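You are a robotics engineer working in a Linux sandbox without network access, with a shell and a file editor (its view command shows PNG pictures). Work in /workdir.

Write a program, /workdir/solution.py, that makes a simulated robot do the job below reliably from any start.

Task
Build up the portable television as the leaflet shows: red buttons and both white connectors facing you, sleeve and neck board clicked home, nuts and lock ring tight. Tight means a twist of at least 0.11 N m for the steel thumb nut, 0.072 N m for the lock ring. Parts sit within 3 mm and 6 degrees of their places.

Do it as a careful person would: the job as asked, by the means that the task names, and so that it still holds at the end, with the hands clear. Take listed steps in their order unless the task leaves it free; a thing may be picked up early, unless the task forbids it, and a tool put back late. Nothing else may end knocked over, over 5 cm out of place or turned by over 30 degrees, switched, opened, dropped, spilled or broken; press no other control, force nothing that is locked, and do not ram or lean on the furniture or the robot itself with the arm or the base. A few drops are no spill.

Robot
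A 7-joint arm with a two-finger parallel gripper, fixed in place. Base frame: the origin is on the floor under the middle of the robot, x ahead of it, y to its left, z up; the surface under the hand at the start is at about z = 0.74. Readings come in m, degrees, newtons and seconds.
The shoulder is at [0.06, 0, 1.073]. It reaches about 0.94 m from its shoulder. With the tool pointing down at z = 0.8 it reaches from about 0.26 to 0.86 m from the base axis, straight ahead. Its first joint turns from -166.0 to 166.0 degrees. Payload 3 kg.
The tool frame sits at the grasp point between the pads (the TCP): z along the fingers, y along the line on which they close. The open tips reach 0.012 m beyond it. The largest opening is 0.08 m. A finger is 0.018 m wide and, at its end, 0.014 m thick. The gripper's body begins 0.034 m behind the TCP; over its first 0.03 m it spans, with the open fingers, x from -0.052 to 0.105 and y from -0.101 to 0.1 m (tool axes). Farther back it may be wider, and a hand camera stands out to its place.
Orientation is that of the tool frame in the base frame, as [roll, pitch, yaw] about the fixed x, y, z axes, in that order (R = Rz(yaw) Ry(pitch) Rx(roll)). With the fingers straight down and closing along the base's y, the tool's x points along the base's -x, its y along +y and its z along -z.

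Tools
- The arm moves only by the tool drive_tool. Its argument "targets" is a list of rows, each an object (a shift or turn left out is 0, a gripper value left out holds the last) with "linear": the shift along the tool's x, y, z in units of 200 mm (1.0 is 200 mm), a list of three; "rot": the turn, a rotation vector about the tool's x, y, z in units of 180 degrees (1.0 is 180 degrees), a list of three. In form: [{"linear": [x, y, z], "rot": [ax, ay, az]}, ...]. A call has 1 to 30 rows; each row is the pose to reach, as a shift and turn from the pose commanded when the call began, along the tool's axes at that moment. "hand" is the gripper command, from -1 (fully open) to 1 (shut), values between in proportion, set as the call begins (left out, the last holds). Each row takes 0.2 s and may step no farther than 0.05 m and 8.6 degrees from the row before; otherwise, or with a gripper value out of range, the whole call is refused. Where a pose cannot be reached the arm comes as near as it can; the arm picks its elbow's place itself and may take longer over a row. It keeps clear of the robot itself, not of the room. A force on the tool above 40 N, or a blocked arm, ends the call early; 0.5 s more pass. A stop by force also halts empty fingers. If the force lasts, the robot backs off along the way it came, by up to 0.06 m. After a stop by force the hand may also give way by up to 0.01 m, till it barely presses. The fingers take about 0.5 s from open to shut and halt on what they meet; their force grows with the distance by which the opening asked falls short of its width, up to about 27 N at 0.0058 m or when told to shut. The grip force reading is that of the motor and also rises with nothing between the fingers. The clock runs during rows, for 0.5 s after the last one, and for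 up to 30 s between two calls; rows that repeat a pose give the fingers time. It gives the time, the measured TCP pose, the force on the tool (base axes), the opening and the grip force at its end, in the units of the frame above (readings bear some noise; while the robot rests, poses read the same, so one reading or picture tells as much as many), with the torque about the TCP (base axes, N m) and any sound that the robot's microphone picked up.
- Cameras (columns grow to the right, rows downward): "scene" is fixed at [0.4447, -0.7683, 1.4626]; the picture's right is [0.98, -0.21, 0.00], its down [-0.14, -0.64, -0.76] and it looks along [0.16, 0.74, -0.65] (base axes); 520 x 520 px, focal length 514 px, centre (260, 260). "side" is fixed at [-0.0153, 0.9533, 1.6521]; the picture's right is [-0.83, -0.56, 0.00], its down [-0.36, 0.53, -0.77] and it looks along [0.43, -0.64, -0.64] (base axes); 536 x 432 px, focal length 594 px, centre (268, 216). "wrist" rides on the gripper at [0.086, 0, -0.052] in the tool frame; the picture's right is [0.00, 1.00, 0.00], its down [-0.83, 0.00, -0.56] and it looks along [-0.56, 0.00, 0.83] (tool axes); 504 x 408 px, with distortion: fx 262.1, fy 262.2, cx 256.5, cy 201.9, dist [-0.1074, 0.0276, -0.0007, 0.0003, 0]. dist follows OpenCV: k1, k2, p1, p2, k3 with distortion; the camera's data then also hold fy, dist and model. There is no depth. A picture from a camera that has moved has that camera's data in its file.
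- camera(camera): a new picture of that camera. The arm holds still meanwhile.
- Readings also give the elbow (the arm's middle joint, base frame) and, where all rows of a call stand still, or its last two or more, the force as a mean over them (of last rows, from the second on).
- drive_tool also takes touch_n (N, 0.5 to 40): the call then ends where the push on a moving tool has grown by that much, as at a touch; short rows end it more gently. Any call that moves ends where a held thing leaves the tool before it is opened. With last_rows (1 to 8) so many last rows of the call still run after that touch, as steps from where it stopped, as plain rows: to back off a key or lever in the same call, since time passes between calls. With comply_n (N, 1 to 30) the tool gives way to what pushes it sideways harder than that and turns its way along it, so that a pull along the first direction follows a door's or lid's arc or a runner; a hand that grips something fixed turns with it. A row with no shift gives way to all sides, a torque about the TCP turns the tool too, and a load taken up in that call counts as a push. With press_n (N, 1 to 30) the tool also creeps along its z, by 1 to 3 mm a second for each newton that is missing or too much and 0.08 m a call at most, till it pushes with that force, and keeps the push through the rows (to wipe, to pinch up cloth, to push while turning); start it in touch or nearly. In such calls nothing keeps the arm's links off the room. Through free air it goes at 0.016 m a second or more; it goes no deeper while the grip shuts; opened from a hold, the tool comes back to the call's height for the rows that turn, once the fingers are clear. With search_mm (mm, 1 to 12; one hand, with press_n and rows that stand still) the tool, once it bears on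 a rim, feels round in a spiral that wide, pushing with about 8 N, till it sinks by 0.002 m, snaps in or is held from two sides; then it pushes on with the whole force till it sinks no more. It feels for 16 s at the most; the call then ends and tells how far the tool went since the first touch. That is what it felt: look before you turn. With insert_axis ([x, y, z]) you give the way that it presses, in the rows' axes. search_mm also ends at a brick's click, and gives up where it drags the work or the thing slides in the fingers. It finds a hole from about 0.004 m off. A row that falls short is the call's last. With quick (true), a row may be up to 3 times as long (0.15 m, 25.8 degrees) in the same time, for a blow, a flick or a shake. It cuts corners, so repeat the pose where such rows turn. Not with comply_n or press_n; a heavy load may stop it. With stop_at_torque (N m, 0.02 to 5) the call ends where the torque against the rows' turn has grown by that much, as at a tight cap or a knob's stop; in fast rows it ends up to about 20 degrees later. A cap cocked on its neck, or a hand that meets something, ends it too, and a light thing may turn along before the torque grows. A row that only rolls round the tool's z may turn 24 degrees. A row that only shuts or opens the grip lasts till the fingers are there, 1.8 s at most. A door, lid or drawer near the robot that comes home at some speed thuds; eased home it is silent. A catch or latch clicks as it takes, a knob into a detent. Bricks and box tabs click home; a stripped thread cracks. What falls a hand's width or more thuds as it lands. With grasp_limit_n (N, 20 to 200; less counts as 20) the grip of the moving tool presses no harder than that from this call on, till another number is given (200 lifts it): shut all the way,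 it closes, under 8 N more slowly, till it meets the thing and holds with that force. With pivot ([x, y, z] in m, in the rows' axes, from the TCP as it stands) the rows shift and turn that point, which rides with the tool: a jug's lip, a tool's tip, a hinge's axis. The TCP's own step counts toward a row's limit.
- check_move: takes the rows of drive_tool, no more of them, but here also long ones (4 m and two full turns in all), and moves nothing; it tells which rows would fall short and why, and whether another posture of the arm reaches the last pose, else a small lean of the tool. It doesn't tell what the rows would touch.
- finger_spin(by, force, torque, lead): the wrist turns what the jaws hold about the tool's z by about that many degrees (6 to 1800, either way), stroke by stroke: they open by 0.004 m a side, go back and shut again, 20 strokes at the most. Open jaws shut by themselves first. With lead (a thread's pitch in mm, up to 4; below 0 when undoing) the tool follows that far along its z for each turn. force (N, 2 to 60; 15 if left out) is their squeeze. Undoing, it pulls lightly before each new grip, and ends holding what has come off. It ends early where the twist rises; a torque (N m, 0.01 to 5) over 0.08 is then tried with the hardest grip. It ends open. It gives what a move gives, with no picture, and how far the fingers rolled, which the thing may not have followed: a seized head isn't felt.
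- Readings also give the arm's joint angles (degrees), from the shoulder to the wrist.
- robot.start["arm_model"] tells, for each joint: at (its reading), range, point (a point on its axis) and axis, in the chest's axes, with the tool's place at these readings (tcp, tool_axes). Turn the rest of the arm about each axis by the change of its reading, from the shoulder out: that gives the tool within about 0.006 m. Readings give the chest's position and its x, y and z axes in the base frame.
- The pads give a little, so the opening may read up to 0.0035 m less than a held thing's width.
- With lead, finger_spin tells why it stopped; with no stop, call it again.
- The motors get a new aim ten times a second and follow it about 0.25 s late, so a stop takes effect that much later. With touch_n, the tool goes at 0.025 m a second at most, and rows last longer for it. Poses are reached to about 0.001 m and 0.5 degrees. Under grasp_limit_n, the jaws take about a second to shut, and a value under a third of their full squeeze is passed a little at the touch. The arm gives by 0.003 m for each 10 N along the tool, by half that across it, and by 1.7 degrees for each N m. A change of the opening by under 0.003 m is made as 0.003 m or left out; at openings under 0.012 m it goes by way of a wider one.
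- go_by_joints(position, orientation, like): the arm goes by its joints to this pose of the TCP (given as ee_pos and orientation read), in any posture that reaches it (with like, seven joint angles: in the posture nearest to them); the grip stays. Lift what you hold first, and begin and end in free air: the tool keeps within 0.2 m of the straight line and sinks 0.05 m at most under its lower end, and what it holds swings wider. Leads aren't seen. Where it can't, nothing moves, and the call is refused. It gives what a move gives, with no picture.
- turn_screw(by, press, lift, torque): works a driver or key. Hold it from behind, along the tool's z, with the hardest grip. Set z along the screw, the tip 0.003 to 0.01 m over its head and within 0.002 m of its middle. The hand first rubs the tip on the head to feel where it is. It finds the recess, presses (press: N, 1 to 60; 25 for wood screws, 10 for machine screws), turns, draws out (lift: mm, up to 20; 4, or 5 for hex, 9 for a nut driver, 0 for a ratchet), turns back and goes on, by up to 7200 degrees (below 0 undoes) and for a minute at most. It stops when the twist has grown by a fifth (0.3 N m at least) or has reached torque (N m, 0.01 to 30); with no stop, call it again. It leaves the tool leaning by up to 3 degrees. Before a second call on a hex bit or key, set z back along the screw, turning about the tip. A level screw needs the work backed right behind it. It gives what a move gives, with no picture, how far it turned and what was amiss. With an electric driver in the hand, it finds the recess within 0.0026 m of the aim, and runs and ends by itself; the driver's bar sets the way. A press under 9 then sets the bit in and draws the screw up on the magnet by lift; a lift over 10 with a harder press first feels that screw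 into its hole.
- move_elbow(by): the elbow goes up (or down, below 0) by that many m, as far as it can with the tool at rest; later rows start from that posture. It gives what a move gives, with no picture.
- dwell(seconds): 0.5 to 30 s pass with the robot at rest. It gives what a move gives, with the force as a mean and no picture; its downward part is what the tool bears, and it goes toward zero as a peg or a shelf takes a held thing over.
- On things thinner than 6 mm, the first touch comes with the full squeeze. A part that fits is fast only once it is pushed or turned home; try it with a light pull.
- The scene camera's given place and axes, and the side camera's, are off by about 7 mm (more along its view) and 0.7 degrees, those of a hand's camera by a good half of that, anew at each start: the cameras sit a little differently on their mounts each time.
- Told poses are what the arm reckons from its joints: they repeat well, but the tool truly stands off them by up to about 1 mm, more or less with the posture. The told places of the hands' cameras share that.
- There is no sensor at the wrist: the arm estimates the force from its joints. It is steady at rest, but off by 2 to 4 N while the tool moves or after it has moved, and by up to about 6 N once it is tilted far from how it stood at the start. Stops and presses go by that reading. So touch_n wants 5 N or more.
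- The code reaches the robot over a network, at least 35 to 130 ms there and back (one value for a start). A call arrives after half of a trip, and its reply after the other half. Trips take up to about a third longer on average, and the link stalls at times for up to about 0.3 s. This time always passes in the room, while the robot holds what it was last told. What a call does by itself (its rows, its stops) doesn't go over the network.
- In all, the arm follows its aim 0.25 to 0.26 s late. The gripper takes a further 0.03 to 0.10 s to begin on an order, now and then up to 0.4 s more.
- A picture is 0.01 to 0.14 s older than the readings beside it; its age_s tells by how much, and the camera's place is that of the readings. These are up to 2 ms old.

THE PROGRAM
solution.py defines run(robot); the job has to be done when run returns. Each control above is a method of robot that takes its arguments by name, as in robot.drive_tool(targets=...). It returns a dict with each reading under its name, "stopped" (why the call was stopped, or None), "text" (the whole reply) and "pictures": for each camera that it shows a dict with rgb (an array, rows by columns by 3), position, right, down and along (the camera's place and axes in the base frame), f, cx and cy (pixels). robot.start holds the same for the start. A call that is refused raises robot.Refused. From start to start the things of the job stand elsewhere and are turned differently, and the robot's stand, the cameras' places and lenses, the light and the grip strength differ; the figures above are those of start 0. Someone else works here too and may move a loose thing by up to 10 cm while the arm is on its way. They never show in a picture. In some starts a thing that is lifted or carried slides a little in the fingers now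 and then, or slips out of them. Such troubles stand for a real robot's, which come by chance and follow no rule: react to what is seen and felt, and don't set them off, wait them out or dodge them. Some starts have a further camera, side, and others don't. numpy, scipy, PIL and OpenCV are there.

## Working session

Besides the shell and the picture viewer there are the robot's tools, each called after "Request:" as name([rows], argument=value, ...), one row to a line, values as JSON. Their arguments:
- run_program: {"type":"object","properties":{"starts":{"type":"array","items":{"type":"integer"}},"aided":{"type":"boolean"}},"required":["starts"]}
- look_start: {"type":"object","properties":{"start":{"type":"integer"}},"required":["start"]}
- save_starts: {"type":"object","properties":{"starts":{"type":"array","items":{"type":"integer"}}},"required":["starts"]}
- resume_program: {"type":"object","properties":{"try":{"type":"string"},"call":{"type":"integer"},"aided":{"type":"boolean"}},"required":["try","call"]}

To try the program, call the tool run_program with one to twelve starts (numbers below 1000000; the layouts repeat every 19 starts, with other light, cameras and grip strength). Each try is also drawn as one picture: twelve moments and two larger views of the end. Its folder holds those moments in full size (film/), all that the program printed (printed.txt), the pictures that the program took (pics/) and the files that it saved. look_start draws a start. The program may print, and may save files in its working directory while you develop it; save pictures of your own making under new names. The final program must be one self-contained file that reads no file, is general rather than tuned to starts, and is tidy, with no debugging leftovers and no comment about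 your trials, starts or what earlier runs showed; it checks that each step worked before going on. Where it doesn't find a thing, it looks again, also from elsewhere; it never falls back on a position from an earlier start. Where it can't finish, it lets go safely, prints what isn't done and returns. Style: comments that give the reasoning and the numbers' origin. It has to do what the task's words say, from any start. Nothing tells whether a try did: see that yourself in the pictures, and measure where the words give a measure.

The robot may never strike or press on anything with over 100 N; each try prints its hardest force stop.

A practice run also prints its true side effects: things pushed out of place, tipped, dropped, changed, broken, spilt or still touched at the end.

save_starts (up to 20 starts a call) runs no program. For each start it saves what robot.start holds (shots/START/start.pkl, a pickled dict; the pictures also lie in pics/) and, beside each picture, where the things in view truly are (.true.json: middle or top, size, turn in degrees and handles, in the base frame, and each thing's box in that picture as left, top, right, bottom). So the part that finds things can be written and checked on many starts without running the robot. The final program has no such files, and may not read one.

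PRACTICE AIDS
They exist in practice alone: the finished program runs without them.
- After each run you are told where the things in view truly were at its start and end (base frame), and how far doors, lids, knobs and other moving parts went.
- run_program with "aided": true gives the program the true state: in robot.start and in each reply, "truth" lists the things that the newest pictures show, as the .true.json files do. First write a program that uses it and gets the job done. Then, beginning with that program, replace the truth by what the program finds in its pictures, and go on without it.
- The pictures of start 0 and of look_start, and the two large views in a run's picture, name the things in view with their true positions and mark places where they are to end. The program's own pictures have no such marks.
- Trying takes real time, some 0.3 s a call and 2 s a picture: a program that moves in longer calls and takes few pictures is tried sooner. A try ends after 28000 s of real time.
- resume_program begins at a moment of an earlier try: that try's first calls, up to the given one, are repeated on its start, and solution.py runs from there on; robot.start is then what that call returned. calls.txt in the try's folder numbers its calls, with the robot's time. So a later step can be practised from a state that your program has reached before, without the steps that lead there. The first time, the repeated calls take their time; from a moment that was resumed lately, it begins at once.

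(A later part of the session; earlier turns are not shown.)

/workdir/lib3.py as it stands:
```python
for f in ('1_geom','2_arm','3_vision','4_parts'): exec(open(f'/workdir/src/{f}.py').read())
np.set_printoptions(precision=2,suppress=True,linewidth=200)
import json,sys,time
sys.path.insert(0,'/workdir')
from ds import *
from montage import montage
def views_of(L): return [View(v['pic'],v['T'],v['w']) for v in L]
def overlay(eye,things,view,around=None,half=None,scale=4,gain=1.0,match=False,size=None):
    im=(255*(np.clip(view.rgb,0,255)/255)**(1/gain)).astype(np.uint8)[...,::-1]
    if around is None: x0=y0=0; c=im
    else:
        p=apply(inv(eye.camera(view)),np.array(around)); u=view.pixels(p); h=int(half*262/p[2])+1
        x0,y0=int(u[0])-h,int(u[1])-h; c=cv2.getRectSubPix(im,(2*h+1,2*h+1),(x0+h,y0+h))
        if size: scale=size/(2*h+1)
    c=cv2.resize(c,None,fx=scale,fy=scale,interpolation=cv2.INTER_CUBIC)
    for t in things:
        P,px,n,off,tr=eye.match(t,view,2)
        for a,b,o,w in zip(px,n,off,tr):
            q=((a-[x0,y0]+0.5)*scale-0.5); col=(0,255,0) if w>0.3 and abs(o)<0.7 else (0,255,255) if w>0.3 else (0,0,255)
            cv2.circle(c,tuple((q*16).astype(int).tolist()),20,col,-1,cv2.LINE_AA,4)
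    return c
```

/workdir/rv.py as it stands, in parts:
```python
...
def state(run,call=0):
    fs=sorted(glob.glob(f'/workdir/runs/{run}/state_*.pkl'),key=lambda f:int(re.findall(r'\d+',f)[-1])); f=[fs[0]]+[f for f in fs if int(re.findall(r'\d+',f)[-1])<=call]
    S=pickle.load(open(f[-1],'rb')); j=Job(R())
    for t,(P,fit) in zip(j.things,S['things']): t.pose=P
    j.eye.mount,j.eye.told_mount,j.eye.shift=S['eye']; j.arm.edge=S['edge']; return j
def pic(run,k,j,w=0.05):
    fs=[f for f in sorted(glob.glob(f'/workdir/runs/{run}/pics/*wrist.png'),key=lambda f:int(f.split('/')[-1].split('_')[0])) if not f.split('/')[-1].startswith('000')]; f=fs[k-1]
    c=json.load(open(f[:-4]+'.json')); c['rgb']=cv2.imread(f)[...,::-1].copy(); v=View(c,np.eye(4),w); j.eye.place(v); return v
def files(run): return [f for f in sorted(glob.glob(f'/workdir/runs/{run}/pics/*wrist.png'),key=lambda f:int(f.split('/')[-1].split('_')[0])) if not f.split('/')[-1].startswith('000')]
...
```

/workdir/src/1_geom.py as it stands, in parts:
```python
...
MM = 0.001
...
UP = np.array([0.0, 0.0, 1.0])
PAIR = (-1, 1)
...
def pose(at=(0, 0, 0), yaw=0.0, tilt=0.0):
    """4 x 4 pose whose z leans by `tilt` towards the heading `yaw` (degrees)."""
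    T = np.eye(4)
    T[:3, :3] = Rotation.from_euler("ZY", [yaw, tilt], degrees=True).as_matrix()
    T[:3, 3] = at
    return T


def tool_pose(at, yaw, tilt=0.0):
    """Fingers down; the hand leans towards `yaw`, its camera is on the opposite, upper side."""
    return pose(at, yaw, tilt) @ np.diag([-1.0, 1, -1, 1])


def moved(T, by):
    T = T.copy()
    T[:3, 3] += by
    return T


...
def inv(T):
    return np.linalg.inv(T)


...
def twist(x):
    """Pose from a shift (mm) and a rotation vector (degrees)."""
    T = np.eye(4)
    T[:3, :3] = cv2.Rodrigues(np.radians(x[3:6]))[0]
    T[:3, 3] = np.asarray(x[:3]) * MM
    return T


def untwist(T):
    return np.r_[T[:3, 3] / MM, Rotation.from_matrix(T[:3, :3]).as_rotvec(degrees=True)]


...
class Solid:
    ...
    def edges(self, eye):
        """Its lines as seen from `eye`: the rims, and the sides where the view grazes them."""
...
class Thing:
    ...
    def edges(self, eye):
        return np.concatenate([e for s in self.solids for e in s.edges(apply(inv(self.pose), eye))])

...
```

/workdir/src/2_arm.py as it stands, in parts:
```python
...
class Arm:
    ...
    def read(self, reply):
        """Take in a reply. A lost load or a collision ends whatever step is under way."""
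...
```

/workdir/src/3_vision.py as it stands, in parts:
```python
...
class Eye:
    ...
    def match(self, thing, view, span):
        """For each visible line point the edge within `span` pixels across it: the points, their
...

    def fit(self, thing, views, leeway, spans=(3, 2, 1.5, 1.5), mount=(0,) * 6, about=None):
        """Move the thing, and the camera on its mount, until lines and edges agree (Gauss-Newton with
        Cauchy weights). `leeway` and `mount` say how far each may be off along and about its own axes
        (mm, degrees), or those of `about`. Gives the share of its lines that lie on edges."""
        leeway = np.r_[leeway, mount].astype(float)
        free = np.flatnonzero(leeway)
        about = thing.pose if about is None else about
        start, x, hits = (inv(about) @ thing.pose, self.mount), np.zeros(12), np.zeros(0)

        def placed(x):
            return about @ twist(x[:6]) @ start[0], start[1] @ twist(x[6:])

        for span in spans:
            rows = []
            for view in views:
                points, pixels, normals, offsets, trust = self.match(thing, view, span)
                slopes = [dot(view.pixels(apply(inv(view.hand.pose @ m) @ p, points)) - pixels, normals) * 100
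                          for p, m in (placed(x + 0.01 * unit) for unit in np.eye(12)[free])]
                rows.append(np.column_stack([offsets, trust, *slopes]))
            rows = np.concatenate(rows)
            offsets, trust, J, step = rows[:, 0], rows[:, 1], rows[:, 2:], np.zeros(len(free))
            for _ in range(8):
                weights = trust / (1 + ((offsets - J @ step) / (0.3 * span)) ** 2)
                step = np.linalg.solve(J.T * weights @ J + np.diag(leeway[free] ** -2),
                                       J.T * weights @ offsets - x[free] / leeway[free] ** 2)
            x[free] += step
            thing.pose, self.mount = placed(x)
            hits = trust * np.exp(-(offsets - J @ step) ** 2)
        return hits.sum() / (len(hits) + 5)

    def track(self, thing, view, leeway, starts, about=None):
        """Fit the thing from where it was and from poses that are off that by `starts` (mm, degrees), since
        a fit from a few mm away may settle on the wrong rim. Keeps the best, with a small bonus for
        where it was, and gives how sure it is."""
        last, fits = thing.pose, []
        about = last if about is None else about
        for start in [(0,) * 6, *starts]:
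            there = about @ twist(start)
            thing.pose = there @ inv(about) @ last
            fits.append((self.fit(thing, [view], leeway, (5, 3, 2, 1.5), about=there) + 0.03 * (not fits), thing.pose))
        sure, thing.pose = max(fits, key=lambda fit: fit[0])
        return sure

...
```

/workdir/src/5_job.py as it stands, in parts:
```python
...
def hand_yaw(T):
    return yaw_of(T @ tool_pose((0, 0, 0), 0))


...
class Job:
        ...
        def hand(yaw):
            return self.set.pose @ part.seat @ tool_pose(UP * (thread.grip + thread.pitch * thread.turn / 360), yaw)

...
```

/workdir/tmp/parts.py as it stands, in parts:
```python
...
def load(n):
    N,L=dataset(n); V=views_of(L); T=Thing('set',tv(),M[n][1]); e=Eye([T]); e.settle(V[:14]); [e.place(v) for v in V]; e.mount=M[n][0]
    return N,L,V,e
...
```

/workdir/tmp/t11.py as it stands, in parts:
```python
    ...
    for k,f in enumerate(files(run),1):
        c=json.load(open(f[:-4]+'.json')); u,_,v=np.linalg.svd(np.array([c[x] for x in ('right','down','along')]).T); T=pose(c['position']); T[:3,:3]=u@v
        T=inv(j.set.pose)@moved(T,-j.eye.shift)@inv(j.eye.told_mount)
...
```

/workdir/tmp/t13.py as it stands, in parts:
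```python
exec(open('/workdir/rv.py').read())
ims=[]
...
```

View /workdir/tmp/a.png

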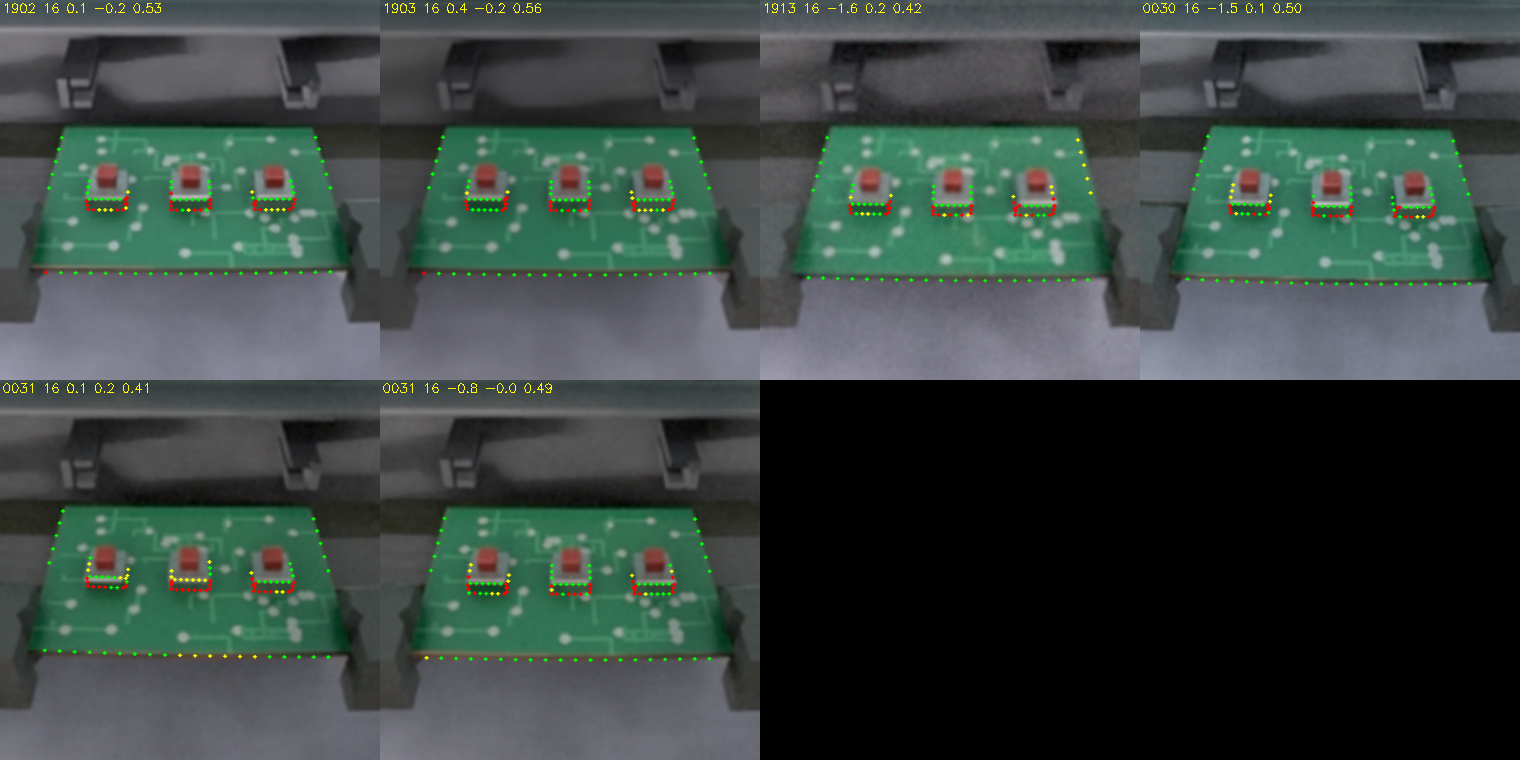

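```bash
cd /workdir; grep -l "left the tool\|slipped" runs/04*/log.txt runs/03[6-9]*/log.txt 2>/dev/null; for d in runs/047*; do echo "== $d: $(cat $d/printed.txt | tr '\n' '|' | cut -c1-250)"; done; ls runs/047_start100016/film | head -20; grep -h "left the tool" runs/04*/log.txt | head
```

```text
runs/037_start954/log.txt
runs/039_start1901/log.txt
== runs/047_start100016: yoke: it slipped from the fingers|The television is built up.|
== runs/047_start100017: thumb nut: it slipped from the fingers|thumb nut: it is not to be seen|thumb nut: it is not to be seen|thumb nut: it is not to be seen|thumb nut: it is not to be seen|Not done: thumb nut, degaussing loop, yoke, clamp, sleeve, brown ring, brown ring, 
== runs/047_start100018: The television is built up.|
== runs/047_start100019: The television is built up.|
== runs/047_start100020: The television is built up.|
== runs/047_start100022: neck board: it is not where it was|The television is built up.|
== runs/047_start100025: clamp: the hand cannot get at it|clamp: the hand cannot get at it|sleeve: it is not where it was|The television is built up.|
== runs/047_start100026: speaker: it slipped from the fingers|degaussing loop: the arm met something|The television is built up.|
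== runs/047_start100029: The television is built up.|
== runs/047_start100030: thumb nut: it is not where it was|thumb nut: it slipped from the fingers|thumb nut: it does not go down to its seat|clamp: it slipped from the fingers|The television is built up.|
== runs/047_start100031: button board: it does not go down to its seat|button board: it is not where it was|button board: it is not where it was|button board: it is not where it was|button board: it is not where it was|Not done: button board, speaker, thumb nut, thumb nut, d
== runs/047_start100033: yoke: it is not where it was|neck board: it does not go down to its seat|The television is built up.|
00_0s.png
01_44s.png
02_96s.png
03_136s.png
04_189s.png
05_264s.png
06_334s.png
07_465s.png
08_641s.png
09_863s.png
10_958s.png
11_1096s.png
```

```bash
cd /workdir; cat > tmp/seq.py <<'E'
import sys,re
for run in sys.argv[1:]:
    L=[l.split() for l in open(f'runs/{run}/calls.txt') if re.match(r'\d+ ',l)]
    s=''.join({'drive_tool':'d','go_by_joints':'J','dwell':'w','camera':'C','finger_spin':'F'}[l[3]] for l in L)
    print('==',run)
    for m in re.finditer(r'(d*J+d*wC){10}d*J+d*wC(d+wC){3}',s):
        if m.start()>20: 
            a=m.start(); print(a, s[a-40:a],'|',s[a:a+20],[l[1] for l in L[a-10:a+4]])
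E
python3 tmp/seq.py 047_start100016 047_start100017 047_start100026 047_start100030 047_start100033; grep -B8 -A3 "left the tool\|slipped" runs/037_start954/log.txt runs/039_start1901/log.txt | cut -c1-200 | head -60
```

```text
== 047_start100016
398 JdddddJdddddJddddddJwCdJwCdddddJdddddJwC | dddddddJwCJwCJwCJwCJ ['595.3', '598.2', '599.0', '600.6', '602.0', '603.0', '604.1', '605.3', '606.4', '606.5', '608.2', '609.8', '611.3', '612.3']
== 047_start100017
203 dddddddddddddddddddFddFdwCdJdwCdddddJdwC | dddddddddddddddddddd ['304.9', '306.0', '307.6', '308.6', '309.6', '310.4', '314.5', '316.3', '317.4', '317.5', '318.4', '319.5', '321.1', '322.6']
281 JwCJwCJwCJwCJwCJwCJwCJwCJwCJdwCdwCdwCdwC | ddJwCJwCJwCJwCJwCJwC ['403.4', '404.8', '405.9', '406.0', '407.4', '408.5', '408.6', '410.0', '411.1', '411.2', '442.0', '443.0', '447.4', '448.5']
326 JwCJwCJwCJwCJwCJwCJwCJwCJwCJdwCdwCdwCdwC | ddJwCJwCJwCJwCJwCJwC ['490.6', '492.0', '493.1', '493.2', '494.6', '495.7', '495.8', '497.2', '498.3', '498.4', '529.4', '530.4', '534.4', '535.5']
371 JwCJwCJwCJwCJwCJwCJwCJwCJwCJdwCdwCdwCdwC | ddJwCJwCJwCJwCJwCJwC ['577.8', '579.3', '580.4', '580.5', '581.9', '583.0', '583.1', '584.5', '585.6', '585.6', '616.6', '617.7', '621.1', '622.2']
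== 047_start100026
68 JwCJdwCdwCdwCdwCdJwCdddddJdwCddddwCddJwC | dddddddJwCJwCJwCJwCJ ['109.5', '110.4', '111.6', '112.7', '112.7', '114.0', '116.1', '119.1', '120.2', '120.3', '121.7', '123.3', '124.8', '126.0']
355 ddddddddddddddddddddddddddddFddFdwCddJwC | dddddJwCJwCJwCJwCJwC ['539.6', '551.0', '552.0', '553.1', '553.2', '554.6', '557.6', '560.9', '562.0', '562.1', '563.6', '565.1', '566.7', '567.7']
== 047_start100030
117 ddJwCddddddJdwCddddwCdJdwCdwCdwCdwCdJdwC | dddJwCJwCJwCJwCJwCJw ['173.4', '173.5', '174.9', '176.0', '176.1', '177.8', '181.5', '182.9', '184.0', '184.1', '185.3', '186.3', '187.1', '189.8']
293 ddddddddFddFdwCdJwCdddddJddddddJwCdddddJ | dddJwCJwCJwCJwCJwCJw ['442.6', '446.4', '447.5', '447.5', '448.5', '450.1', '451.1', '452.1', '452.9', '454.7', '455.7', '456.7', '457.8', '459.9']
399 dddddddddddddddddddddddddddddddddddddddJ | dddddJwCJwCJwCJwCJwC ['593.8', '594.6', '596.1', '597.4', '598.2', '598.9', '600.1', '600.9', '602.6', '604.8', '605.6', '607.2', '608.0', '609.0']
646 ddddJdddddJddddddJwCdddddJdwCdddddwCdJwC | ddddddddJJwCJwCJwCJw ['980.2', '984.0', '985.0', '985.9', '987.0', '987.1', '988.2', '990.6', '991.8', '991.9', '993.2', '994.8', '996.2', '997.2']
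== 047_start100033
377 wCdwCdwCdwCJddddddJdddddJdddddJddddddJwC | ddJwCJwCJwCJwCJwCJwC ['540.8', '542.3', '543.1', '544.3', '545.4', '546.6', '548.2', '552.0', '553.0', '553.1', '554.8', '555.8', '558.2', '559.2']
756 dddddddddddddddddddddddddddddddddddddddJ | dddddJwCJwCJwCJwCJwC ['1082.6', '1083.5', '1084.3', '1085.0', '1086.3', '1087.0', '1087.8', '1088.9', '1089.7', '1092.4', '1093.8', '1094.5', '1095.6', '1096.4']
runs/037_start954/log.txt-[104 p6 312s] 390 w 16.8 [-4.6  8.1  2.8] 0.140 [ 0.5  1.8 -0.1]
runs/037_start954/log.txt-[108 p6 317s] 300 w 17.5 [-1.8  4.3  3.7] 0.070 [1.1 1.5 0.5]
runs/037_start954/log.txt-[112 p6 323s] 210 w 16.8 [-7.   2.5  6.9] 0.080 [ 1.4  1.5 -0.3]
runs/037_start954/log.txt-[116 p6 329s] 120 w 17.5 [-0.9  2.5  3.9] 0.080 [ 1.1  1.  -0.2]
runs/037_start954/log.txt-[120 p6 335s] 30 w 16.8 [-2.   1.5  6. ] -0.050 [ 0.7  1.7 -0.2]
runs/037_start954/log.txt-[124 p6 341s] -60 w 16.8 [-3.4  3.5  4.8] 0.010 [ 1.   1.  -0.3]
runs/037_start954/log.txt-[128 p7 345s]   fit television 1 0.39 [-2.   1.8  0.   0.   0.   0.9] 
runs/037_start954/log.txt-[128 p7 345s]   track thumb nut 0.09 [ 0.4  0.4  0.   0.   0.  -0. ] true [0.7 4.8 0.3] yaw 0 tilt [0]
runs/037_start954/log.txt:[130 p7 349s]      * drive_tool ['stopped in row 4: the held thing left the tool'] [ 573.2 -125.9  770. ] [-0.4  0.6 -0.1]
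runs/037_start954/log.txt-[130 p7 349s] -150 w 0.0 [-0.4  0.6 -0.1] 0.100 [-0.  0.  0.]
runs/037_start954/log.txt-[135 p7 355s] -240 w 0.5 [ 0.3 -0.2 -0.8] 0.180 [ 0.6 -0.1  0.6]
runs/037_start954/log.txt-[139 p7 361s] -330 w 0.0 [-1.9  0.2  1. ] 0.180 [ 1.6 -0.6  0.9]
--
runs/039_start1901/log.txt-[50 p15 98s]   < grip w 59.2 F [-1.4 -0.4 -0.7] yaw -0 tilt 0 foot [  90.1 -290.2    8. ]
runs/039_start1901/log.txt-[56 p16 106s]   track button board 0.46 [-0.6 -0.   0.  -0.  -0.  -0.3] true [-1.   0.2  0.2] yaw -0 tilt 2
runs/039_start1901/log.txt-[58 p16 109s]   < lower w 59.2 F [-1.7 -1.8 -0.7] yaw -0 tilt 0 foot [-92.   -0.4  14. ]
runs/039_start1901/log.txt-[62 p17 112s]   fit television 1 0.41 [ 0.5 -0.4  0.   0.   0.  -0.2] 
runs/039_start1901/log.txt-[62 p17 112s]   fit button board 1 0.42 [-0.3  0.1  0.5  0.1 -0.1  0.1] true [-0.3 -0.2  0. ] yaw -0 tilt 1
runs/039_start1901/log.txt-[62 p17 112s]  > mount speaker
runs/039_start1901/log.txt-[67 p18 120s]   track speaker 0.62 [-0.1 -0.5  0.   0.   0.  -0. ] true [0.3 0.7 0. ] yaw 0 tilt 0
runs/039_start1901/log.txt-[70 p18 124s]   < grip w 32.3 F [-0.8 -1.4 -0.3] yaw 38 tilt 0 foot [ -2.5 183.4   0. ]
runs/039_start1901/log.txt:[73 p18 131s]      * drive_tool ['stopped in row 4: the held thing left the tool'] [622.2 203.8 956.8] [-0.3 -1.2 -0.7]
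runs/039_start1901/log.txt:[73 p18 131s]  !! mount it slipped from the fingers
runs/039_start1901/log.txt-[73 p18 131s]  > let_go
runs/039_start1901/log.txt-[75 p18 134s]  > survey
runs/039_start1901/log.txt-[105 p28 169s]   fit television 10 0.41 [1.2 2.1 0.  0.  0.  0.1] 
```

```bash
cd /workdir; cat > tmp/st.py <<'E'
import re,glob,sys,collections,numpy as np
np.set_printoptions(precision=1,suppress=True,linewidth=200)
def nums(s): return [float(x) for x in re.findall(r'-?\d+\.?\d*',s)]
D=collections.defaultdict(list); E=collections.defaultdict(list); C=collections.defaultdict(list)
for f in sorted(sum([glob.glob(f'runs/{r}*/log.txt') for r in sys.argv[1:]],[])):
    held=False;c=0
    for l in open(f):
        b=l.partition('] ')[2].strip()
        if b.startswith('< grip'): held=True;c=0
        if b.startswith('> '): held=False; cur=b[8:]
        if b.startswith('*') and 'touch' in b: c+=1
        if b.startswith('< lower'): C[cur].append(c)
        m=re.match(r'track ([a-z ]+?) (\d\.\d\d) \[(.*?)\] true \[(.*?)\] yaw (\S+) tilt (\S+)',b)
        if m and held and 'loop' not in b: D[m[1]].append(nums(m[2])+list(np.array(nums(m[3]))[[0,1,2,5]])+nums(m[4])+nums(m[5])+nums(m[6]))
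        m=re.match(r'END ([a-z ]+?) true \[(.*?)\] yaw (\S+) tilt (\S+)',b)
        if m: E[m[1]].append(nums(m[2])+nums(m[3])+nums(m[4]))
for k,v in D.items():
    v=np.array(v); print('%-13s n%d sure min %.2f med %.2f'%(k,len(v),v[:,0].min(),np.median(v[:,0])),'fit mean',v[:,1:5].mean(0),'sd',v[:,1:5].std(0),'max',np.abs(v[:,1:5]).max(0),'| resid mean',v[:,5:].mean(0),'sd',v[:,5:].std(0), 'catches',np.bincount(C[k]))
for k,v in E.items():
    v=np.array(v); print('END %-15s n%d'%(k,len(v)),v.mean(0),v.std(0),np.sort(np.abs(v[:,3]))[-5:])
E
python3 tmp/st.py 042 045 048
```

```text
button board  n20 sure min 0.41 med 0.49 fit mean [-0.2 -0.1  0.1 -0.1] sd [0.6 0.2 0.4 0.4] max [1.8 0.4 0.7 1.1] | resid mean [-0.2 -0.   0.1 -0.1  1.8] sd [0.8 0.5 0.5 0.5 0.4] catches [18  1  0  0  0  0  1]
speaker       n20 sure min 0.50 med 0.66 fit mean [ 0.6  0.1 -0.6  0.4] sd [0.4 0.2 0.4 1.7] max [1.4 0.6 1.3 8. ] | resid mean [-0.4 -0.2  0.8  0.1  0. ] sd [0.7 0.5 0.3 0.2 0. ] catches [7 5]
thumb nut     n40 sure min 0.35 med 0.46 fit mean [ 0.2  0.  -0.7  0. ] sd [0.8 0.1 0.4 0. ] max [2.5 0.2 1.6 0. ] | resid mean [0.1 0.  0.5 0.  0.1] sd [1.  0.4 0.5 0.  0.3] catches [ 0 33  2]
yoke          n16 sure min 0.39 med 0.57 fit mean [-0.1  0.   0.2  0.1] sd [0.2 0.2 0.6 0.8] max [0.5 0.4 2.3 2. ] | resid mean [ 0.2 -0.2  0.1  3.8  0. ] sd [ 0.5  0.4  0.4 13.3  0. ] catches [11]
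clamp         n16 sure min 0.41 med 0.61 fit mean [ 0.1  0.  -0.4 -0.3] sd [0.3 0.2 0.3 1.2] max [0.6 0.4 0.9 2.9] | resid mean [0.1 0.  0.3 0.3 0. ] sd [0.3 0.4 0.2 1.2 0. ] catches [13]
sleeve        n16 sure min 0.45 med 0.54 fit mean [ 0.1  0.1 -0.4  0. ] sd [0.4 0.2 0.7 0. ] max [0.7 0.5 2.2 0. ] | resid mean [0.3 0.  0.5 0.  0.1] sd [0.7 0.4 0.4 0.  0.2] catches [10  1  1]
brown ring    n32 sure min 0.43 med 0.50 fit mean [ 0.1  0.1 -0.4  0.5] sd [0.3 0.2 0.3 3.2] max [ 0.9  0.6  1.  15.2] | resid mean [ 0.  -0.1  0.4  0.2  0.1] sd [0.4 0.5 0.4 0.4 0.4] catches [29  3]
blue ring     n32 sure min 0.42 med 0.50 fit mean [ 0.1  0.  -0.5  0.9] sd [0.3 0.1 0.3 3.2] max [ 1.2  0.5  1.1 15.1] | resid mean [-0.1 -0.1  0.5  0.   0.1] sd [0.4 0.5 0.4 0.3 0.4] catches [28  4]
white ring    n32 sure min 0.44 med 0.52 fit mean [ 0.2 -0.1 -0.5  0. ] sd [0.3 0.2 0.3 0.2] max [0.7 0.4 1.  0.3] | resid mean [-0.1  0.1  0.4  0.   0. ] sd [0.4 0.5 0.3 0.2 0. ] catches [23  8  0  0  0  0  0  0  0  0  0  0  0  1]
lock ring     n15 sure min 0.44 med 0.46 fit mean [ 0.3 -0.  -0.5  0. ] sd [0.2 0.2 0.6 0. ] max [0.8 0.3 1.7 0. ] | resid mean [0.5 0.1 0.6 0.  0. ] sd [0.5 0.4 0.3 0.  0. ] catches [0 8]
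neck board    n15 sure min 0.50 med 0.59 fit mean [-0.1  0.1 -0.2  0.2] sd [0.5 0.1 0.2 0.3] max [1.1 0.4 0.5 0.6] | resid mean [0.2 0.  0.2 0.1 0.1] sd [0.5 0.5 0.3 0.3 0.2] catches [5 2 1]
END button board    n20 [-0.1  0.2  0.   0.   1.3] [0.5 0.6 0.  0.  1. ] [0. 0. 0. 0. 0.]
END speaker         n20 [ 0.2  0.4  0.1 -0.1  0. ] [0.8 0.6 0.  0.2 0. ] [0. 0. 0. 0. 1.]
END thumb nut       n40 [0.1 0.2 0.3 0.  0. ] [0.6 0.5 0.  0.  0. ] [0. 0. 0. 0. 0.]
END degaussing loop n20 [-0.4 -1.  -2.  -0.2  0. ] [1.1 0.9 0.  0.4 0. ] [0. 1. 1. 1. 1.]
END yoke            n16 [ 0.3 -0.1  0.4  3.6  0. ] [ 0.5  0.5  0.  13.   0. ] [ 1.  1.  1.  2. 54.]
END clamp           n16 [ 0.4 -0.   0.   0.2  0. ] [0.6 0.5 0.  1.2 0. ] [1. 1. 2. 2. 3.]
END sleeve          n16 [ 0.1 -0.   0.   0.   0. ] [0.5 0.4 0.  0.  0. ] [0. 0. 0. 0. 0.]
END brown ring      n32 [-0.1  0.   0.5 -0.1  0. ] [0.5 0.5 0.  0.2 0. ] [0. 0. 0. 1. 1.]
END blue ring       n32 [ 0.  -0.1  0.  -0.2  0. ] [0.5 0.6 0.5 0.5 0. ] [1. 1. 1. 1. 2.]
END white ring      n31 [ 0.4  0.  -0.5 -0.1  0. ] [0.4 0.5 0.  0.6 0. ] [1. 1. 1. 1. 2.]
END lock ring       n15 [ 0.1 -0.  -0.4  0.   0. ] [0.4 0.5 0.  0.  0. ] [0. 0. 0. 0. 0.]
END neck board      n15 [ 0.1 -0.   0.   0.1  0. ] [0.4 0.5 0.  0.2 0. ] [0. 0. 0. 0. 1.]
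```

```bash
cd /workdir; grep -n "track .* ring .*1[45]\.[0-9]\]" runs/04[258]*/log.txt | cut -c1-200 | head; f=$(grep -l "track brown ring .*1[45]\.[0-9]\]" runs/04[258]*/log.txt | head -1); grep -B12 -A5 "track brown ring .*1[45]\.[0-9]\]" $f | cut -c1-180 | head -40;  grep -B7 -A4 "track speaker .* -\?[78]\.[0-9 ]\]" runs/04[258]*/log.txt | cut -c1-200 | tail -24
```

```text
runs/045_start1912/log.txt:122:[500 p47 774s]   track brown ring 0.48 [ 0.2  0.1 -0.4 -0.   0.  15.2] true [-0.1 -0.3  0. ] yaw -1 tilt 0
runs/045_start1918/log.txt:150:[556 p67 834s]   track blue ring 0.42 [ 1.2  0.1  0.1 -0.  -0.  15.1] true [-0.3  0.   1. ] yaw -1 tilt 0
[467 p42 732s]  > mount brown ring
[471 p43 738s]   track brown ring 0.57 [-0.5  0.1  0.   0.   0.   1. ] true [-0.6  0.1  0. ] yaw -0 tilt 0
[471 p43 738s]   track brown ring 0.57 [-0.  0.  0.  0.  0.  0.] true [-0.6  0.1  0. ] yaw -0 tilt 0
[474 p43 742s]   < grip w 40.7 F [-0.1  1.   0.9] yaw -7 tilt 0 foot [  13.3 -329.9   20. ]
[480 p44 748s]   track brown ring 0.52 [-0.1  0.3 -0.5 -0.  -0.   0.8] true [ 0.5 -0.7  0. ] yaw -0 tilt 0
[482 p44 754s]   < lower w 40.7 F [ 0.2  1.1 -1.5] yaw 1 tilt 0 foot [  0.1   0.2 192.2]
[486 p45 758s]   fit television 1 0.46 [-0.   0.3  0.   0.   0.  -0. ] 
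[486 p45 758s]   fit brown ring 1 0.48 [ 0.4  0.3 -0.2 -0.3  0.1 -0.3] true [ 0.6 -0.1  0.5] yaw 0 tilt 0
[486 p45 758s]  > mount brown ring
[491 p46 763s]   track brown ring 0.65 [0.5 0.  0.  0.  0.  0.1] true [ 0.2 -0.7  0. ] yaw -0 tilt 0
[491 p46 763s]   track brown ring 0.65 [0. 0. 0. 0. 0. 0.] true [ 0.2 -0.7  0. ] yaw -0 tilt 0
[494 p46 767s]   < grip w 40.9 F [-0.2  0.3  0.3] yaw 0 tilt 0 foot [ -68.6 -259.7   20. ]
[500 p47 774s]   track brown ring 0.48 [ 0.2  0.1 -0.4 -0.   0.  15.2] true [-0.1 -0.3  0. ] yaw -1 tilt 0
[502 p47 781s]   < lower w 39.5 F [0.4 1.2 1.2] yaw 15 tilt 0 foot [  0.7  -0.  192.7]
[506 p48 784s]   fit television 1 0.43 [ 0.   0.2  0.   0.   0.  -0.1] 
[506 p48 784s]   fit brown ring 1 0.46 [ 0.7  0.3  0.1 -0.7  0.7  0.4] true [ 0.6 -0.1  0.5] yaw 0 tilt 0
[506 p48 784s]  > mount blue ring
[511 p49 789s]   track blue ring 0.70 [ 0.3 -0.   0.   0.   0.   0.1] true [ 0.6 -0.8  0. ] yaw -0 tilt 0
runs/048_start100030/log.txt-[70 p18 123s]   < grip w 33.0 F [1.2 0.4 3.3] yaw 49 tilt 10 foot [241.6 150.1   0. ]
runs/048_start100030/log.txt-[72 p18 125s]  > put_down speaker
runs/048_start100030/log.txt-[75 p18 132s]      * drive_tool ['stopped in row 5: touch'] [400.4 159.9 768.1] [-0.3  0.3  2. ]
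runs/048_start100030/log.txt-[75 p18 132s]        peek foot [-223.   139.1    0.5] true [-0.3  0.2  0.6] yaw -0 tilt 0
runs/048_start100030/log.txt-[81 p19 140s]   track speaker 0.65 [ 1.1 -0.   0.  -0.   0.   0.2] true [-1.1  0.   0. ] yaw -0 tilt 0
runs/048_start100030/log.txt-[81 p19 140s]   track speaker 0.65 [ 0.  0.  0. -0.  0.  0.] true [-1.1  0.   0. ] yaw -0 tilt 0
runs/048_start100030/log.txt-[84 p19 144s]   < grip w 33.0 F [-1.1 -0.2  1.1] yaw 45 tilt 0 foot [-224.2  140.     0. ]
runs/048_start100030/log.txt:[91 p20 156s]   track speaker 0.50 [-0.1  0.4  0.9 -0.  -0.   8. ] true [ 1.2 -0.4  0.5] yaw 1 tilt 0
runs/048_start100030/log.txt-[93 p20 160s]   < lower w 32.8 F [-0.5  0.2  1.7] yaw 98 tilt 0 foot [   0.4 -145.1   12.6]
runs/048_start100030/log.txt-[97 p21 162s]   fit television 1 0.37 [ 1.5 -0.9  0.   0.   0.  -0.7] 
runs/048_start100030/log.txt-[111 p25 179s]   fit television 4 0.48 [ 0.4 -0.2  0.   0.   0.   0. ] 
runs/048_start100030/log.txt-[111 p25 179s]   fit speaker 1 0.67 [-0.1 -0.1  0.3  0.3  0.1  0.7] true [ 0.8 -0.7  0.1] yaw 1 tilt 0
```

```bash
cd /workdir; cat > tmp/t14.py <<'E'
exec(open('/workdir/rv.py').read())
import sys
def tool(f,j):
    c=json.load(open(f[:-4]+'.json')); u,_,v=np.linalg.svd(np.array([c[x] for x in ('right','down','along')]).T); T=pose(c['position']); T[:3,:3]=u@v
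    return inv(j.set.pose)@moved(T,-j.eye.shift)@inv(j.eye.told_mount)
ims=[]
for run,ks in (('047_start100029',None),):
    j=state(run); fs=files(run)
    for k,f in enumerate(fs,1):
        T=tool(f,j)
        if k>len(fs)-16: print(k,np.round(T[:3,3]*1000,1),round(hand_yaw(T),1))
    for k in range(len(fs)-13,len(fs)-5):
        im=cv2.imread(fs[k-1])[60:330,120:390]; ims.append(cv2.putText(cv2.resize(im,(380,380),interpolation=cv2.INTER_CUBIC),str(k),(2,14),0,0.5,(0,255,255)))
cv2.imwrite('tmp/a.png',np.vstack([np.hstack(ims[i:i+4]) for i in range(0,len(ims),4)]))
E
python3 tmp/t14.py
```

```text
53 [  10.  -259.6   79.6] -0.0
54 [  0.    0.6 253.6] 0.1
55 [  0.2   0.2 251.6] 0.1
56 [  11.4 -398.6   80.2] 0.3
57 [ -0.6   0.4 253.3] 0.3
58 [  0.2   0.  251.3] -0.1
59 [ -69.8 -328.6   80. ] -0.1
60 [  0.4   0.4 253.3] -0.1
61 [  0.5  -0.2 254.3] -0.1
62 [-190.9 -418.3   65.6] 0.2
63 [ -0.3   0.5 260.1] 120.1
64 [ -0.1  -0.2 260. ] 133.4
65 [245.4 134.5  55.6] 142.1
66 [-225.6   99.7   65.3] 105.2
67 [  0.3   1.  259.2] -0.1
68 [  1.    0.5 279.1] -0.1
```

View /workdir/tmp/a.png

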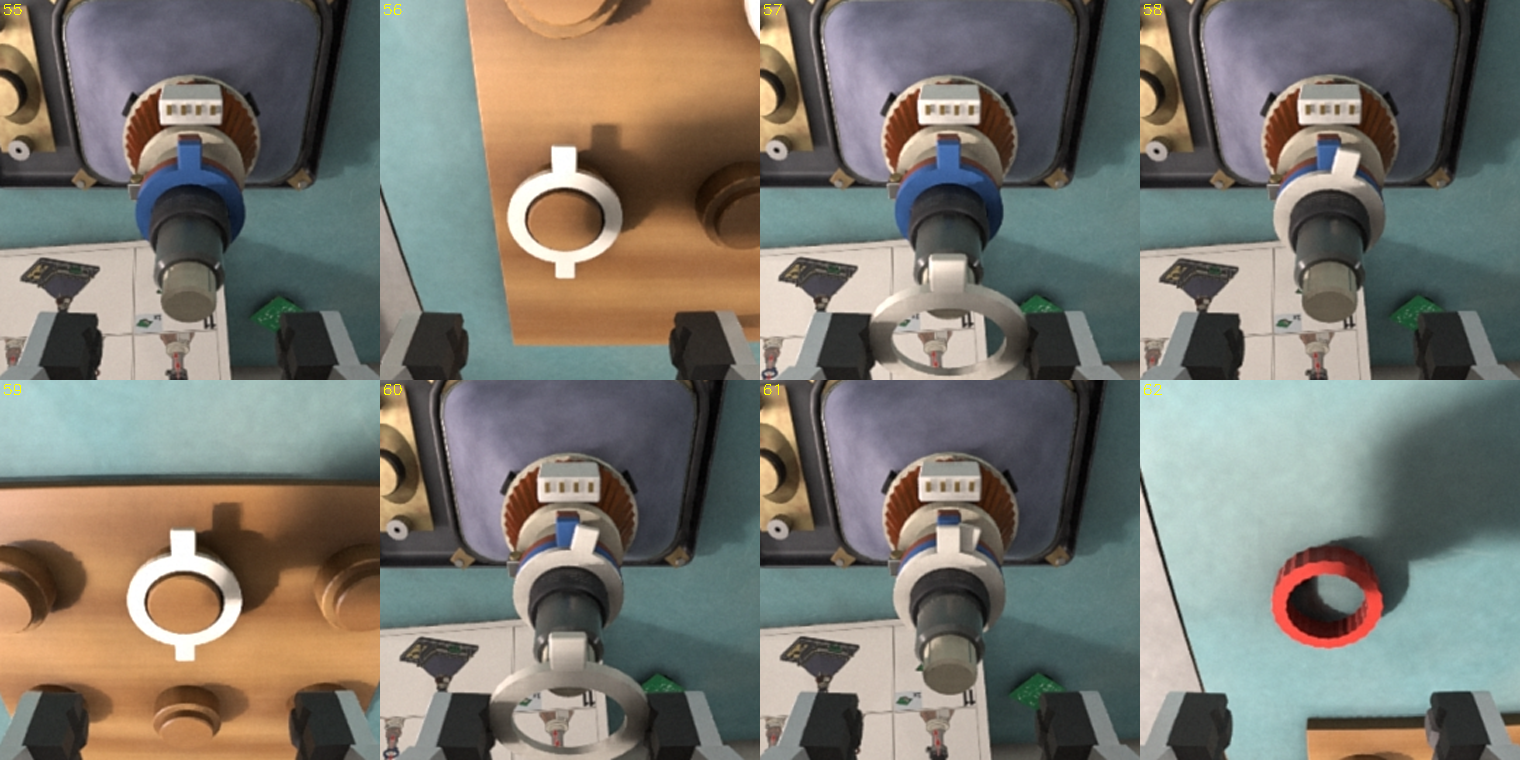

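```bash
cd /workdir
python3 - <<'E'
import re
p='src/3_vision.py'; s=open(p).read()
s=s.replace('''    def fit(self, thing, views, leeway, spans=(3, 2, 1.5, 1.5), mount=(0,) * 6, about=None):
        """Move the thing, and the camera on its mount, until lines and edges agree (Gauss-Newton with
        Cauchy weights). `leeway` and `mount` say how far each may be off along and about its own axes
        (mm, degrees), or those of `about`. Gives the share of its lines that lie on edges."""''','''    def fit(self, thing, views, leeway, spans, mount=(0,) * 6, about=None, start=(0,) * 6):
        """Move the thing, and the camera on its mount, until lines and edges agree (Gauss-Newton with
        Cauchy weights). `leeway` and `mount` say how far each may be off along and about its own axes
        (mm, degrees), or those of `about`. Gives the share of its lines that lie on edges."""''')
s=s.replace('''        start, x, hits = (inv(about) @ thing.pose, self.mount), np.zeros(12), np.zeros(0)

        def placed(x):
            return about @ twist(x[:6]) @ start[0], start[1] @ twist(x[6:])

        for span in spans:
''','''        last, x, hits = (inv(about) @ thing.pose, self.mount), np.r_[start, np.zeros(6)], np.zeros(0)

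        def placed(x):
            return about @ twist(x[:6]) @ last[0], last[1] @ twist(x[6:])

        thing.pose, _ = placed(x)
        for span in spans:
''')
s=s.replace('''        about = last if about is None else about
        for start in [(0,) * 6, *starts]:
            there = about @ twist(start)
            thing.pose = there @ inv(about) @ last
            fits.append((self.fit(thing, [view], leeway, (5, 3, 2, 1.5), about=there) + 0.03 * (not fits), thing.pose))
''','''        for start in [(0,) * 6, *starts]:
            thing.pose = last
            sure = self.fit(thing, [view], leeway, (5, 3, 2, 1.5), about=about, start=start)
            fits.append((sure + 0.03 * (not fits), thing.pose))
''')
open(p,'w').write(s)
E
grep -n "\.fit(" src/*.py; cat lib3.py | head -20
cat > tmp/t13.py <<'E'
exec(open('/workdir/rv.py').read())
for name in ('src/0_head.py','src/1_geom.py','src/2_arm.py','src/3_vision.py','src/4_parts.py','src/5_job.py'): exec(open(name).read())
np.set_printoptions(precision=1,suppress=True,linewidth=200)
out={}
for run,k,i in pickle.load(open('tmp/inhand.pkl','rb')):
    if i!=0: continue
    j=state(run); p=j.parts[i]; v=pic(run,k,j,p.width); j.things[:]=[p]; T=v.hand.pose; row=[]
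    for lines,tilt in (('fs',0),('fsb',0),('tsb',0),('fsb',2),('tsb',2)):
        p.solids[0].lines=lines
        p.pose=P=T@inv(tool_pose(UP*p.grip,0))
        slides = [(0, 0, z, 0, 0, 0) for z in (4,8)] + [(0, 0, 0, 0, 0, 10 * k) for k in PAIR]
        s=j.eye.track(p,v,(1,0.3,1,0,tilt,3),slides,T); x=untwist(inv(T)@p.pose@inv(P)@T); foot=(inv(T)@p.pose)[0,3]/MM
        row.append([foot,x[2],x[4],x[5],s*10]); out.setdefault((lines,tilt),[]).append(row[-1])
    print(run[-9:],*np.array(row))
for k,v in out.items(): print(k,np.mean(v,0).round(2),np.std(v,0).round(2))
E
python3 tmp/t13.py
```

```text
src/3_vision.py:162:            sure = self.fit(thing, [view], leeway, (5, 3, 2, 1.5), about=about, start=start)
src/3_vision.py:236:            sure = self.fit(thing, views, (3, 3, 0, 0, 0, 10 * bool(thing.period)), (4, 3, 2))
src/5_job.py:86:        sure = self.eye.fit(self.set, views, (5, 5, 0, 0, 0, 1), spans, mount)
src/5_job.py:117:            eye.fit(thing, views, (5, 5, 0, 0, 0, 2), (5, 3, 2))
src/5_job.py:369:        sure = self.eye.fit(part, views, (1, 1, 2, 2, 2, 4 * bool(part.period)), (4, 3, 2, 1.5))
for f in ('1_geom','2_arm','3_vision','4_parts'): exec(open(f'/workdir/src/{f}.py').read())
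np.set_printoptions(precision=2,suppress=True,linewidth=200)
import json,sys,time
sys.path.insert(0,'/workdir')
from ds import *
from montage import montage
def views_of(L): return [View(v['pic'],v['T'],v['w']) for v in L]
def overlay(eye,things,view,around=None,half=None,scale=4,gain=1.0,match=False,size=None):
    im=(255*(np.clip(view.rgb,0,255)/255)**(1/gain)).astype(np.uint8)[...,::-1]
    if around is None: x0=y0=0; c=im
    else:
        p=apply(inv(eye.camera(view)),np.array(around)); u=view.pixels(p); h=int(half*262/p[2])+1
        x0,y0=int(u[0])-h,int(u[1])-h; c=cv2.getRectSubPix(im,(2*h+1,2*h+1),(x0+h,y0+h))
        if size: scale=size/(2*h+1)
    c=cv2.resize(c,None,fx=scale,fy=scale,interpolation=cv2.INTER_CUBIC)
    for t in things:
        P,px,n,off,tr=eye.match(t,view,2)
        for a,b,o,w in zip(px,n,off,tr):
            q=((a-[x0,y0]+0.5)*scale-0.5); col=(0,255,0) if w>0.3 and abs(o)<0.7 else (0,255,255) if w>0.3 else (0,0,255)
            cv2.circle(c,tuple((q*16).astype(int).tolist()),20,col,-1,cv2.LINE_AA,4)
start1902 [ 0.1 -0.2  0.  -0.2  5.3] [-0.1 -0.   0.  -0.2  5.3] [-0.2  0.1  0.  -0.3  5.6] [-0.1 -0.2 -0.5 -0.1  5.4] [-0.2 -0.2 -0.6 -0.2  5.7]
start1903 [ 0.4 -0.2  0.   0.1  5.6] [ 0.2 -0.1  0.   0.1  5.3] [0.1 0.  0.  0.1 5.5] [ 0.1 -0.3 -0.7  0.1  5.6] [ 0.  -0.3 -0.8  0.1  5.7]
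start1904 [ 0.1  0.6 -0.  -0.2  5. ] [-0.4 -0.3 -0.  -0.1  5. ] [-0.5 -0.1 -0.  -0.1  5.4] [-0.8  0.1 -2.4 -0.2  5.1] [-0.4 -0.4 -0.6 -0.1  5.6]
start1909 [-0.1 -0.3  0.  -0.1  5. ] [-0.2 -0.3  0.  -0.6  5.2] [ 0.3 -0.4  0.  -0.5  5.5] [-0.3  0.5 -0.8 -0.9  5.2] [ 0.2 -0.1  0.7 -0.4  5.8]
start1913 [0.2 0.3 0.  0.4 4.2] [-0.8 -0.3  0.   0.7  4.5] [-0.9 -0.2  0.   0.7  4.8] [-0.7 -0.6 -0.7  0.5  4.7] [-0.8 -0.6 -0.9  0.4  5. ]
start1914 [-0.1  0.5  0.   0.4  4.9] [-0.2  0.6  0.   0.4  4.8] [-0.6 -0.2  0.   0.1  5.1] [-0.9  0.1 -2.2  0.3  5.1] [-0.5 -0.4 -0.5  0.1  5.2]
start1915 [-0.4 -0.   0.  -1.8  4.3] [-0.4 -0.4  0.  -0.   4.8] [-0.5 -0.3  0.  -0.1  5.5] [-0.8 -0.6 -1.2  0.   5.2] [-0.9 -0.5 -1.2  0.   5.9]
start1917 [ 0.1  0.3  0.  -0.3  4.9] [-0.2  0.5  0.  -0.4  4.4] [-0.6 -0.4 -0.  -0.1  4.9] [-0.9 -0.2 -2.7 -0.3  5. ] [-0.6 -0.8 -1.   0.1  5.2]
start1905 [ 0.4 -0.3 -0.  -0.1  5.1] [ 0.3 -0.2 -0.  -0.1  4.8] [ 0.2 -0.1 -0.  -0.1  5. ] [ 0.  -0.4 -1.   0.   5.2] [-0.1 -0.4 -1.1 -0.1  5.5]
start1907 [-0.  -0.3 -0.   0.5  4.8] [-0.2 -0.2 -0.   0.3  5.4] [-0.3 -0.1 -0.   0.3  5.5] [-0.8  0.1 -2.7  0.2  5.3] [-0.5 -0.4 -1.1  0.3  5.9]
start1908 [ 0.2 -0.1 -0.   0.1  4.7] [-0.1  0.1 -0.   0.2  4.4] [-0.2 -0.7 -0.   0.8  4.1] [-0.1 -0.2 -0.8 -0.   4.7] [-0.5 -0.3 -1.4  0.6  3.9]
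start1911 [-0.2  0.2  0.  -1.4  4.4] [-0.5  0.3  0.  -1.4  4.4] [-0.8 -0.5  0.  -1.2  5. ] [-1.2 -0.2 -2.3 -1.4  4.6] [-0.8 -0.8 -0.7 -1.2  5.2]
start1912 [ 0.1 -0.2 -0.  -0.5  5.2] [-0.  -0.2 -0.  -0.5  5.3] [-0.1  0.  -0.  -0.5  5.2] [-0.  -0.2 -0.2 -0.5  5.3] [-0.1 -0.1 -0.4 -0.5  5.3]
start1916 [ 0.1 -0.1 -0.   1.9  4.2] [-0.2 -0.5  0.  -0.2  5.1] [-0.4 -0.3 -0.  -0.3  5.1] [-0.7 -0.  -2.4 -0.3  4.9] [-0.3 -0.6 -0.6 -0.1  5.3]
start1918 [0.5 0.4 0.  0.4 4.7] [-0.1 -0.4 -0.   0.3  4.9] [-0.3 -0.2 -0.   0.3  5. ] [-0.5 -0.1 -2.5  0.4  4.7] [-0.2 -0.5 -0.7  0.4  5.2]
start1919 [-0.1  0.2  0.   0.1  5.3] [-0.4  0.4  0.   0.1  5.1] [-0.7 -0.3 -0.  -0.1  5.5] [-1.1 -0.2 -2.5 -0.   5.2] [-0.8 -0.6 -0.9 -0.1  5.8]
art100016 [ 0.   0.   0.  -0.3  4.8] [-0.4 -0.6  0.  -0.4  4.9] [-0.6 -0.4  0.  -0.4  5.5] [-1.1 -0.3 -2.6 -0.3  4.9] [-0.8 -0.7 -1.  -0.4  5.9]
art100017 [ 0.5 -0.3  0.   0.1  5.2] [ 0.3 -0.2  0.   0.   4.9] [ 0.1 -0.9  0.   0.2  5.4] [-0.5 -0.6 -2.5  0.   5.1] [-0.1 -1.1 -1.   0.   5.7]
art100018 [-0.2  0.1 -0.  -0.1  4.7] [-0.9  0.1 -0.   0.1  3.6] [-0.8 -0.5 -0.   0.   5.4] [-1.5 -0.2 -2.7 -0.1  4.9] [-1.1 -0.7 -1.1  0.1  5.8]
art100019 [-0.2 -0.4 -0.   0.2  5. ] [-0.5 -0.2  0.   0.2  4.9] [-0.7  0.  -0.   0.2  4.9] [-0.4 -0.4 -0.6  0.   5.1] [-0.5 -0.4 -0.8  0.   5.1]
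art100020 [-0.1  0.3 -0.   0.   5.2] [-0.1  0.3 -0.   0.   4.9] [-0.4 -0.4 -0.   0.   5.7] [-0.7  0.  -1.7 -0.1  5.2] [-0.4 -0.5 -0.2 -0.   5.7]
art100025 [ 0.   0.5 -0.   0.8  4.6] [-0.4 -0.3 -0.   0.4  4.8] [-0.5 -0.2 -0.   0.4  4.9] [-1.2  0.1 -2.9  0.6  4.7] [-0.8 -0.5 -1.2  0.5  5.2]
art100026 [-0.2 -0.1 -0.   0.3  4.3] [-0.5 -0.8 -0.   0.3  4.8] [-0.8 -0.1 -0.   1.4  4.2] [-1.4 -0.4 -2.4  0.6  4.3] [-1.2 -0.5 -1.9  1.2  4.6]
art100029 [ 0.3 -0.5  0.  -0.7  5.3] [-0.1 -0.2 -0.  -0.8  5. ] [-0.3 -0.1  0.  -0.8  5.3] [-0.1 -0.5 -0.7 -0.7  5.3] [-0.3 -0.4 -0.8 -0.7  5.5]
art100030 [-0.6  0.5  0.   1.3  4.9] [-1.2  0.7  0.   0.8  4.3] [-1.2 -0.1  0.   1.2  5.1] [-1.9  0.1 -3.   1.1  5. ] [-1.5 -0.3 -1.3  1.1  5.2]
art100031 [ 0.1  0.2 -0.   2.2  4.1] [-0.2 -0.3 -0.   0.   4.9] [-0.4 -0.  -0.  -0.   5. ] [-0.3 -0.5 -0.8 -0.   5.2] [-0.5 -0.3 -0.9 -0.   5.3]
art100033 [ 0.2 -0.7 -0.  -0.3  5.4] [-0.2 -0.4 -0.  -0.4  5.1] [-0.3 -0.2 -0.  -0.4  5.4] [-0.2 -0.6 -0.6 -0.3  5.3] [-0.3 -0.6 -0.8 -0.3  5.6]
art100017 [ 0.5  0.1  0.  -0.4  4.9] [-0.1 -0.   0.   1.5  4.1] [-0.4 -0.2  0.  -0.3  4.6] [-0.8 -0.1 -2.6 -0.4  4.8] [-0.5 -0.5 -1.  -0.3  5.1]
art100026 [-0.2 -0.  -0.   0.1  5. ] [-0.2  0.  -0.   0.1  4.8] [-0.2  0.1 -0.   0.1  5. ] [-0.6 -0.2 -1.1  0.1  5. ] [-0.7 -0.1 -1.2  0.1  5.3]
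art100030 [-0.7  0.2  0.   0.1  5.6] [-0.9  0.3  0.   0.1  5.4] [-1.   0.4  0.   0.1  5.5] [-1.   0.  -1.  -0.   5.6] [-1.1  0.1 -1.1 -0.1  5.8]
art100031 [-0.   0.5  0.  -0.6  4.6] [-0.4 -0.3  0.  -0.2  5.1] [-0.5 -0.2  0.  -0.2  5. ] [-0.6 -0.5 -0.9 -0.1  5.3] [-0.7 -0.5 -1.  -0.2  5.2]
('fs', 0) [0.  0.  0.  0.1 4.9] [0.3 0.3 0.  0.8 0.4]
('fsb', 0) [-0.3 -0.1  0.   0.   4.8] [0.3 0.3 0.  0.5 0.4]
('tsb', 0) [-0.4 -0.2  0.   0.   5.2] [0.3 0.2 0.  0.5 0.4]
('fsb', 2) [-0.7 -0.2 -1.7 -0.1  5.1] [0.5 0.3 0.9 0.5 0.3]
('tsb', 2) [-0.6 -0.4 -0.9  0.   5.4] [0.4 0.2 0.4 0.5 0.4]
```

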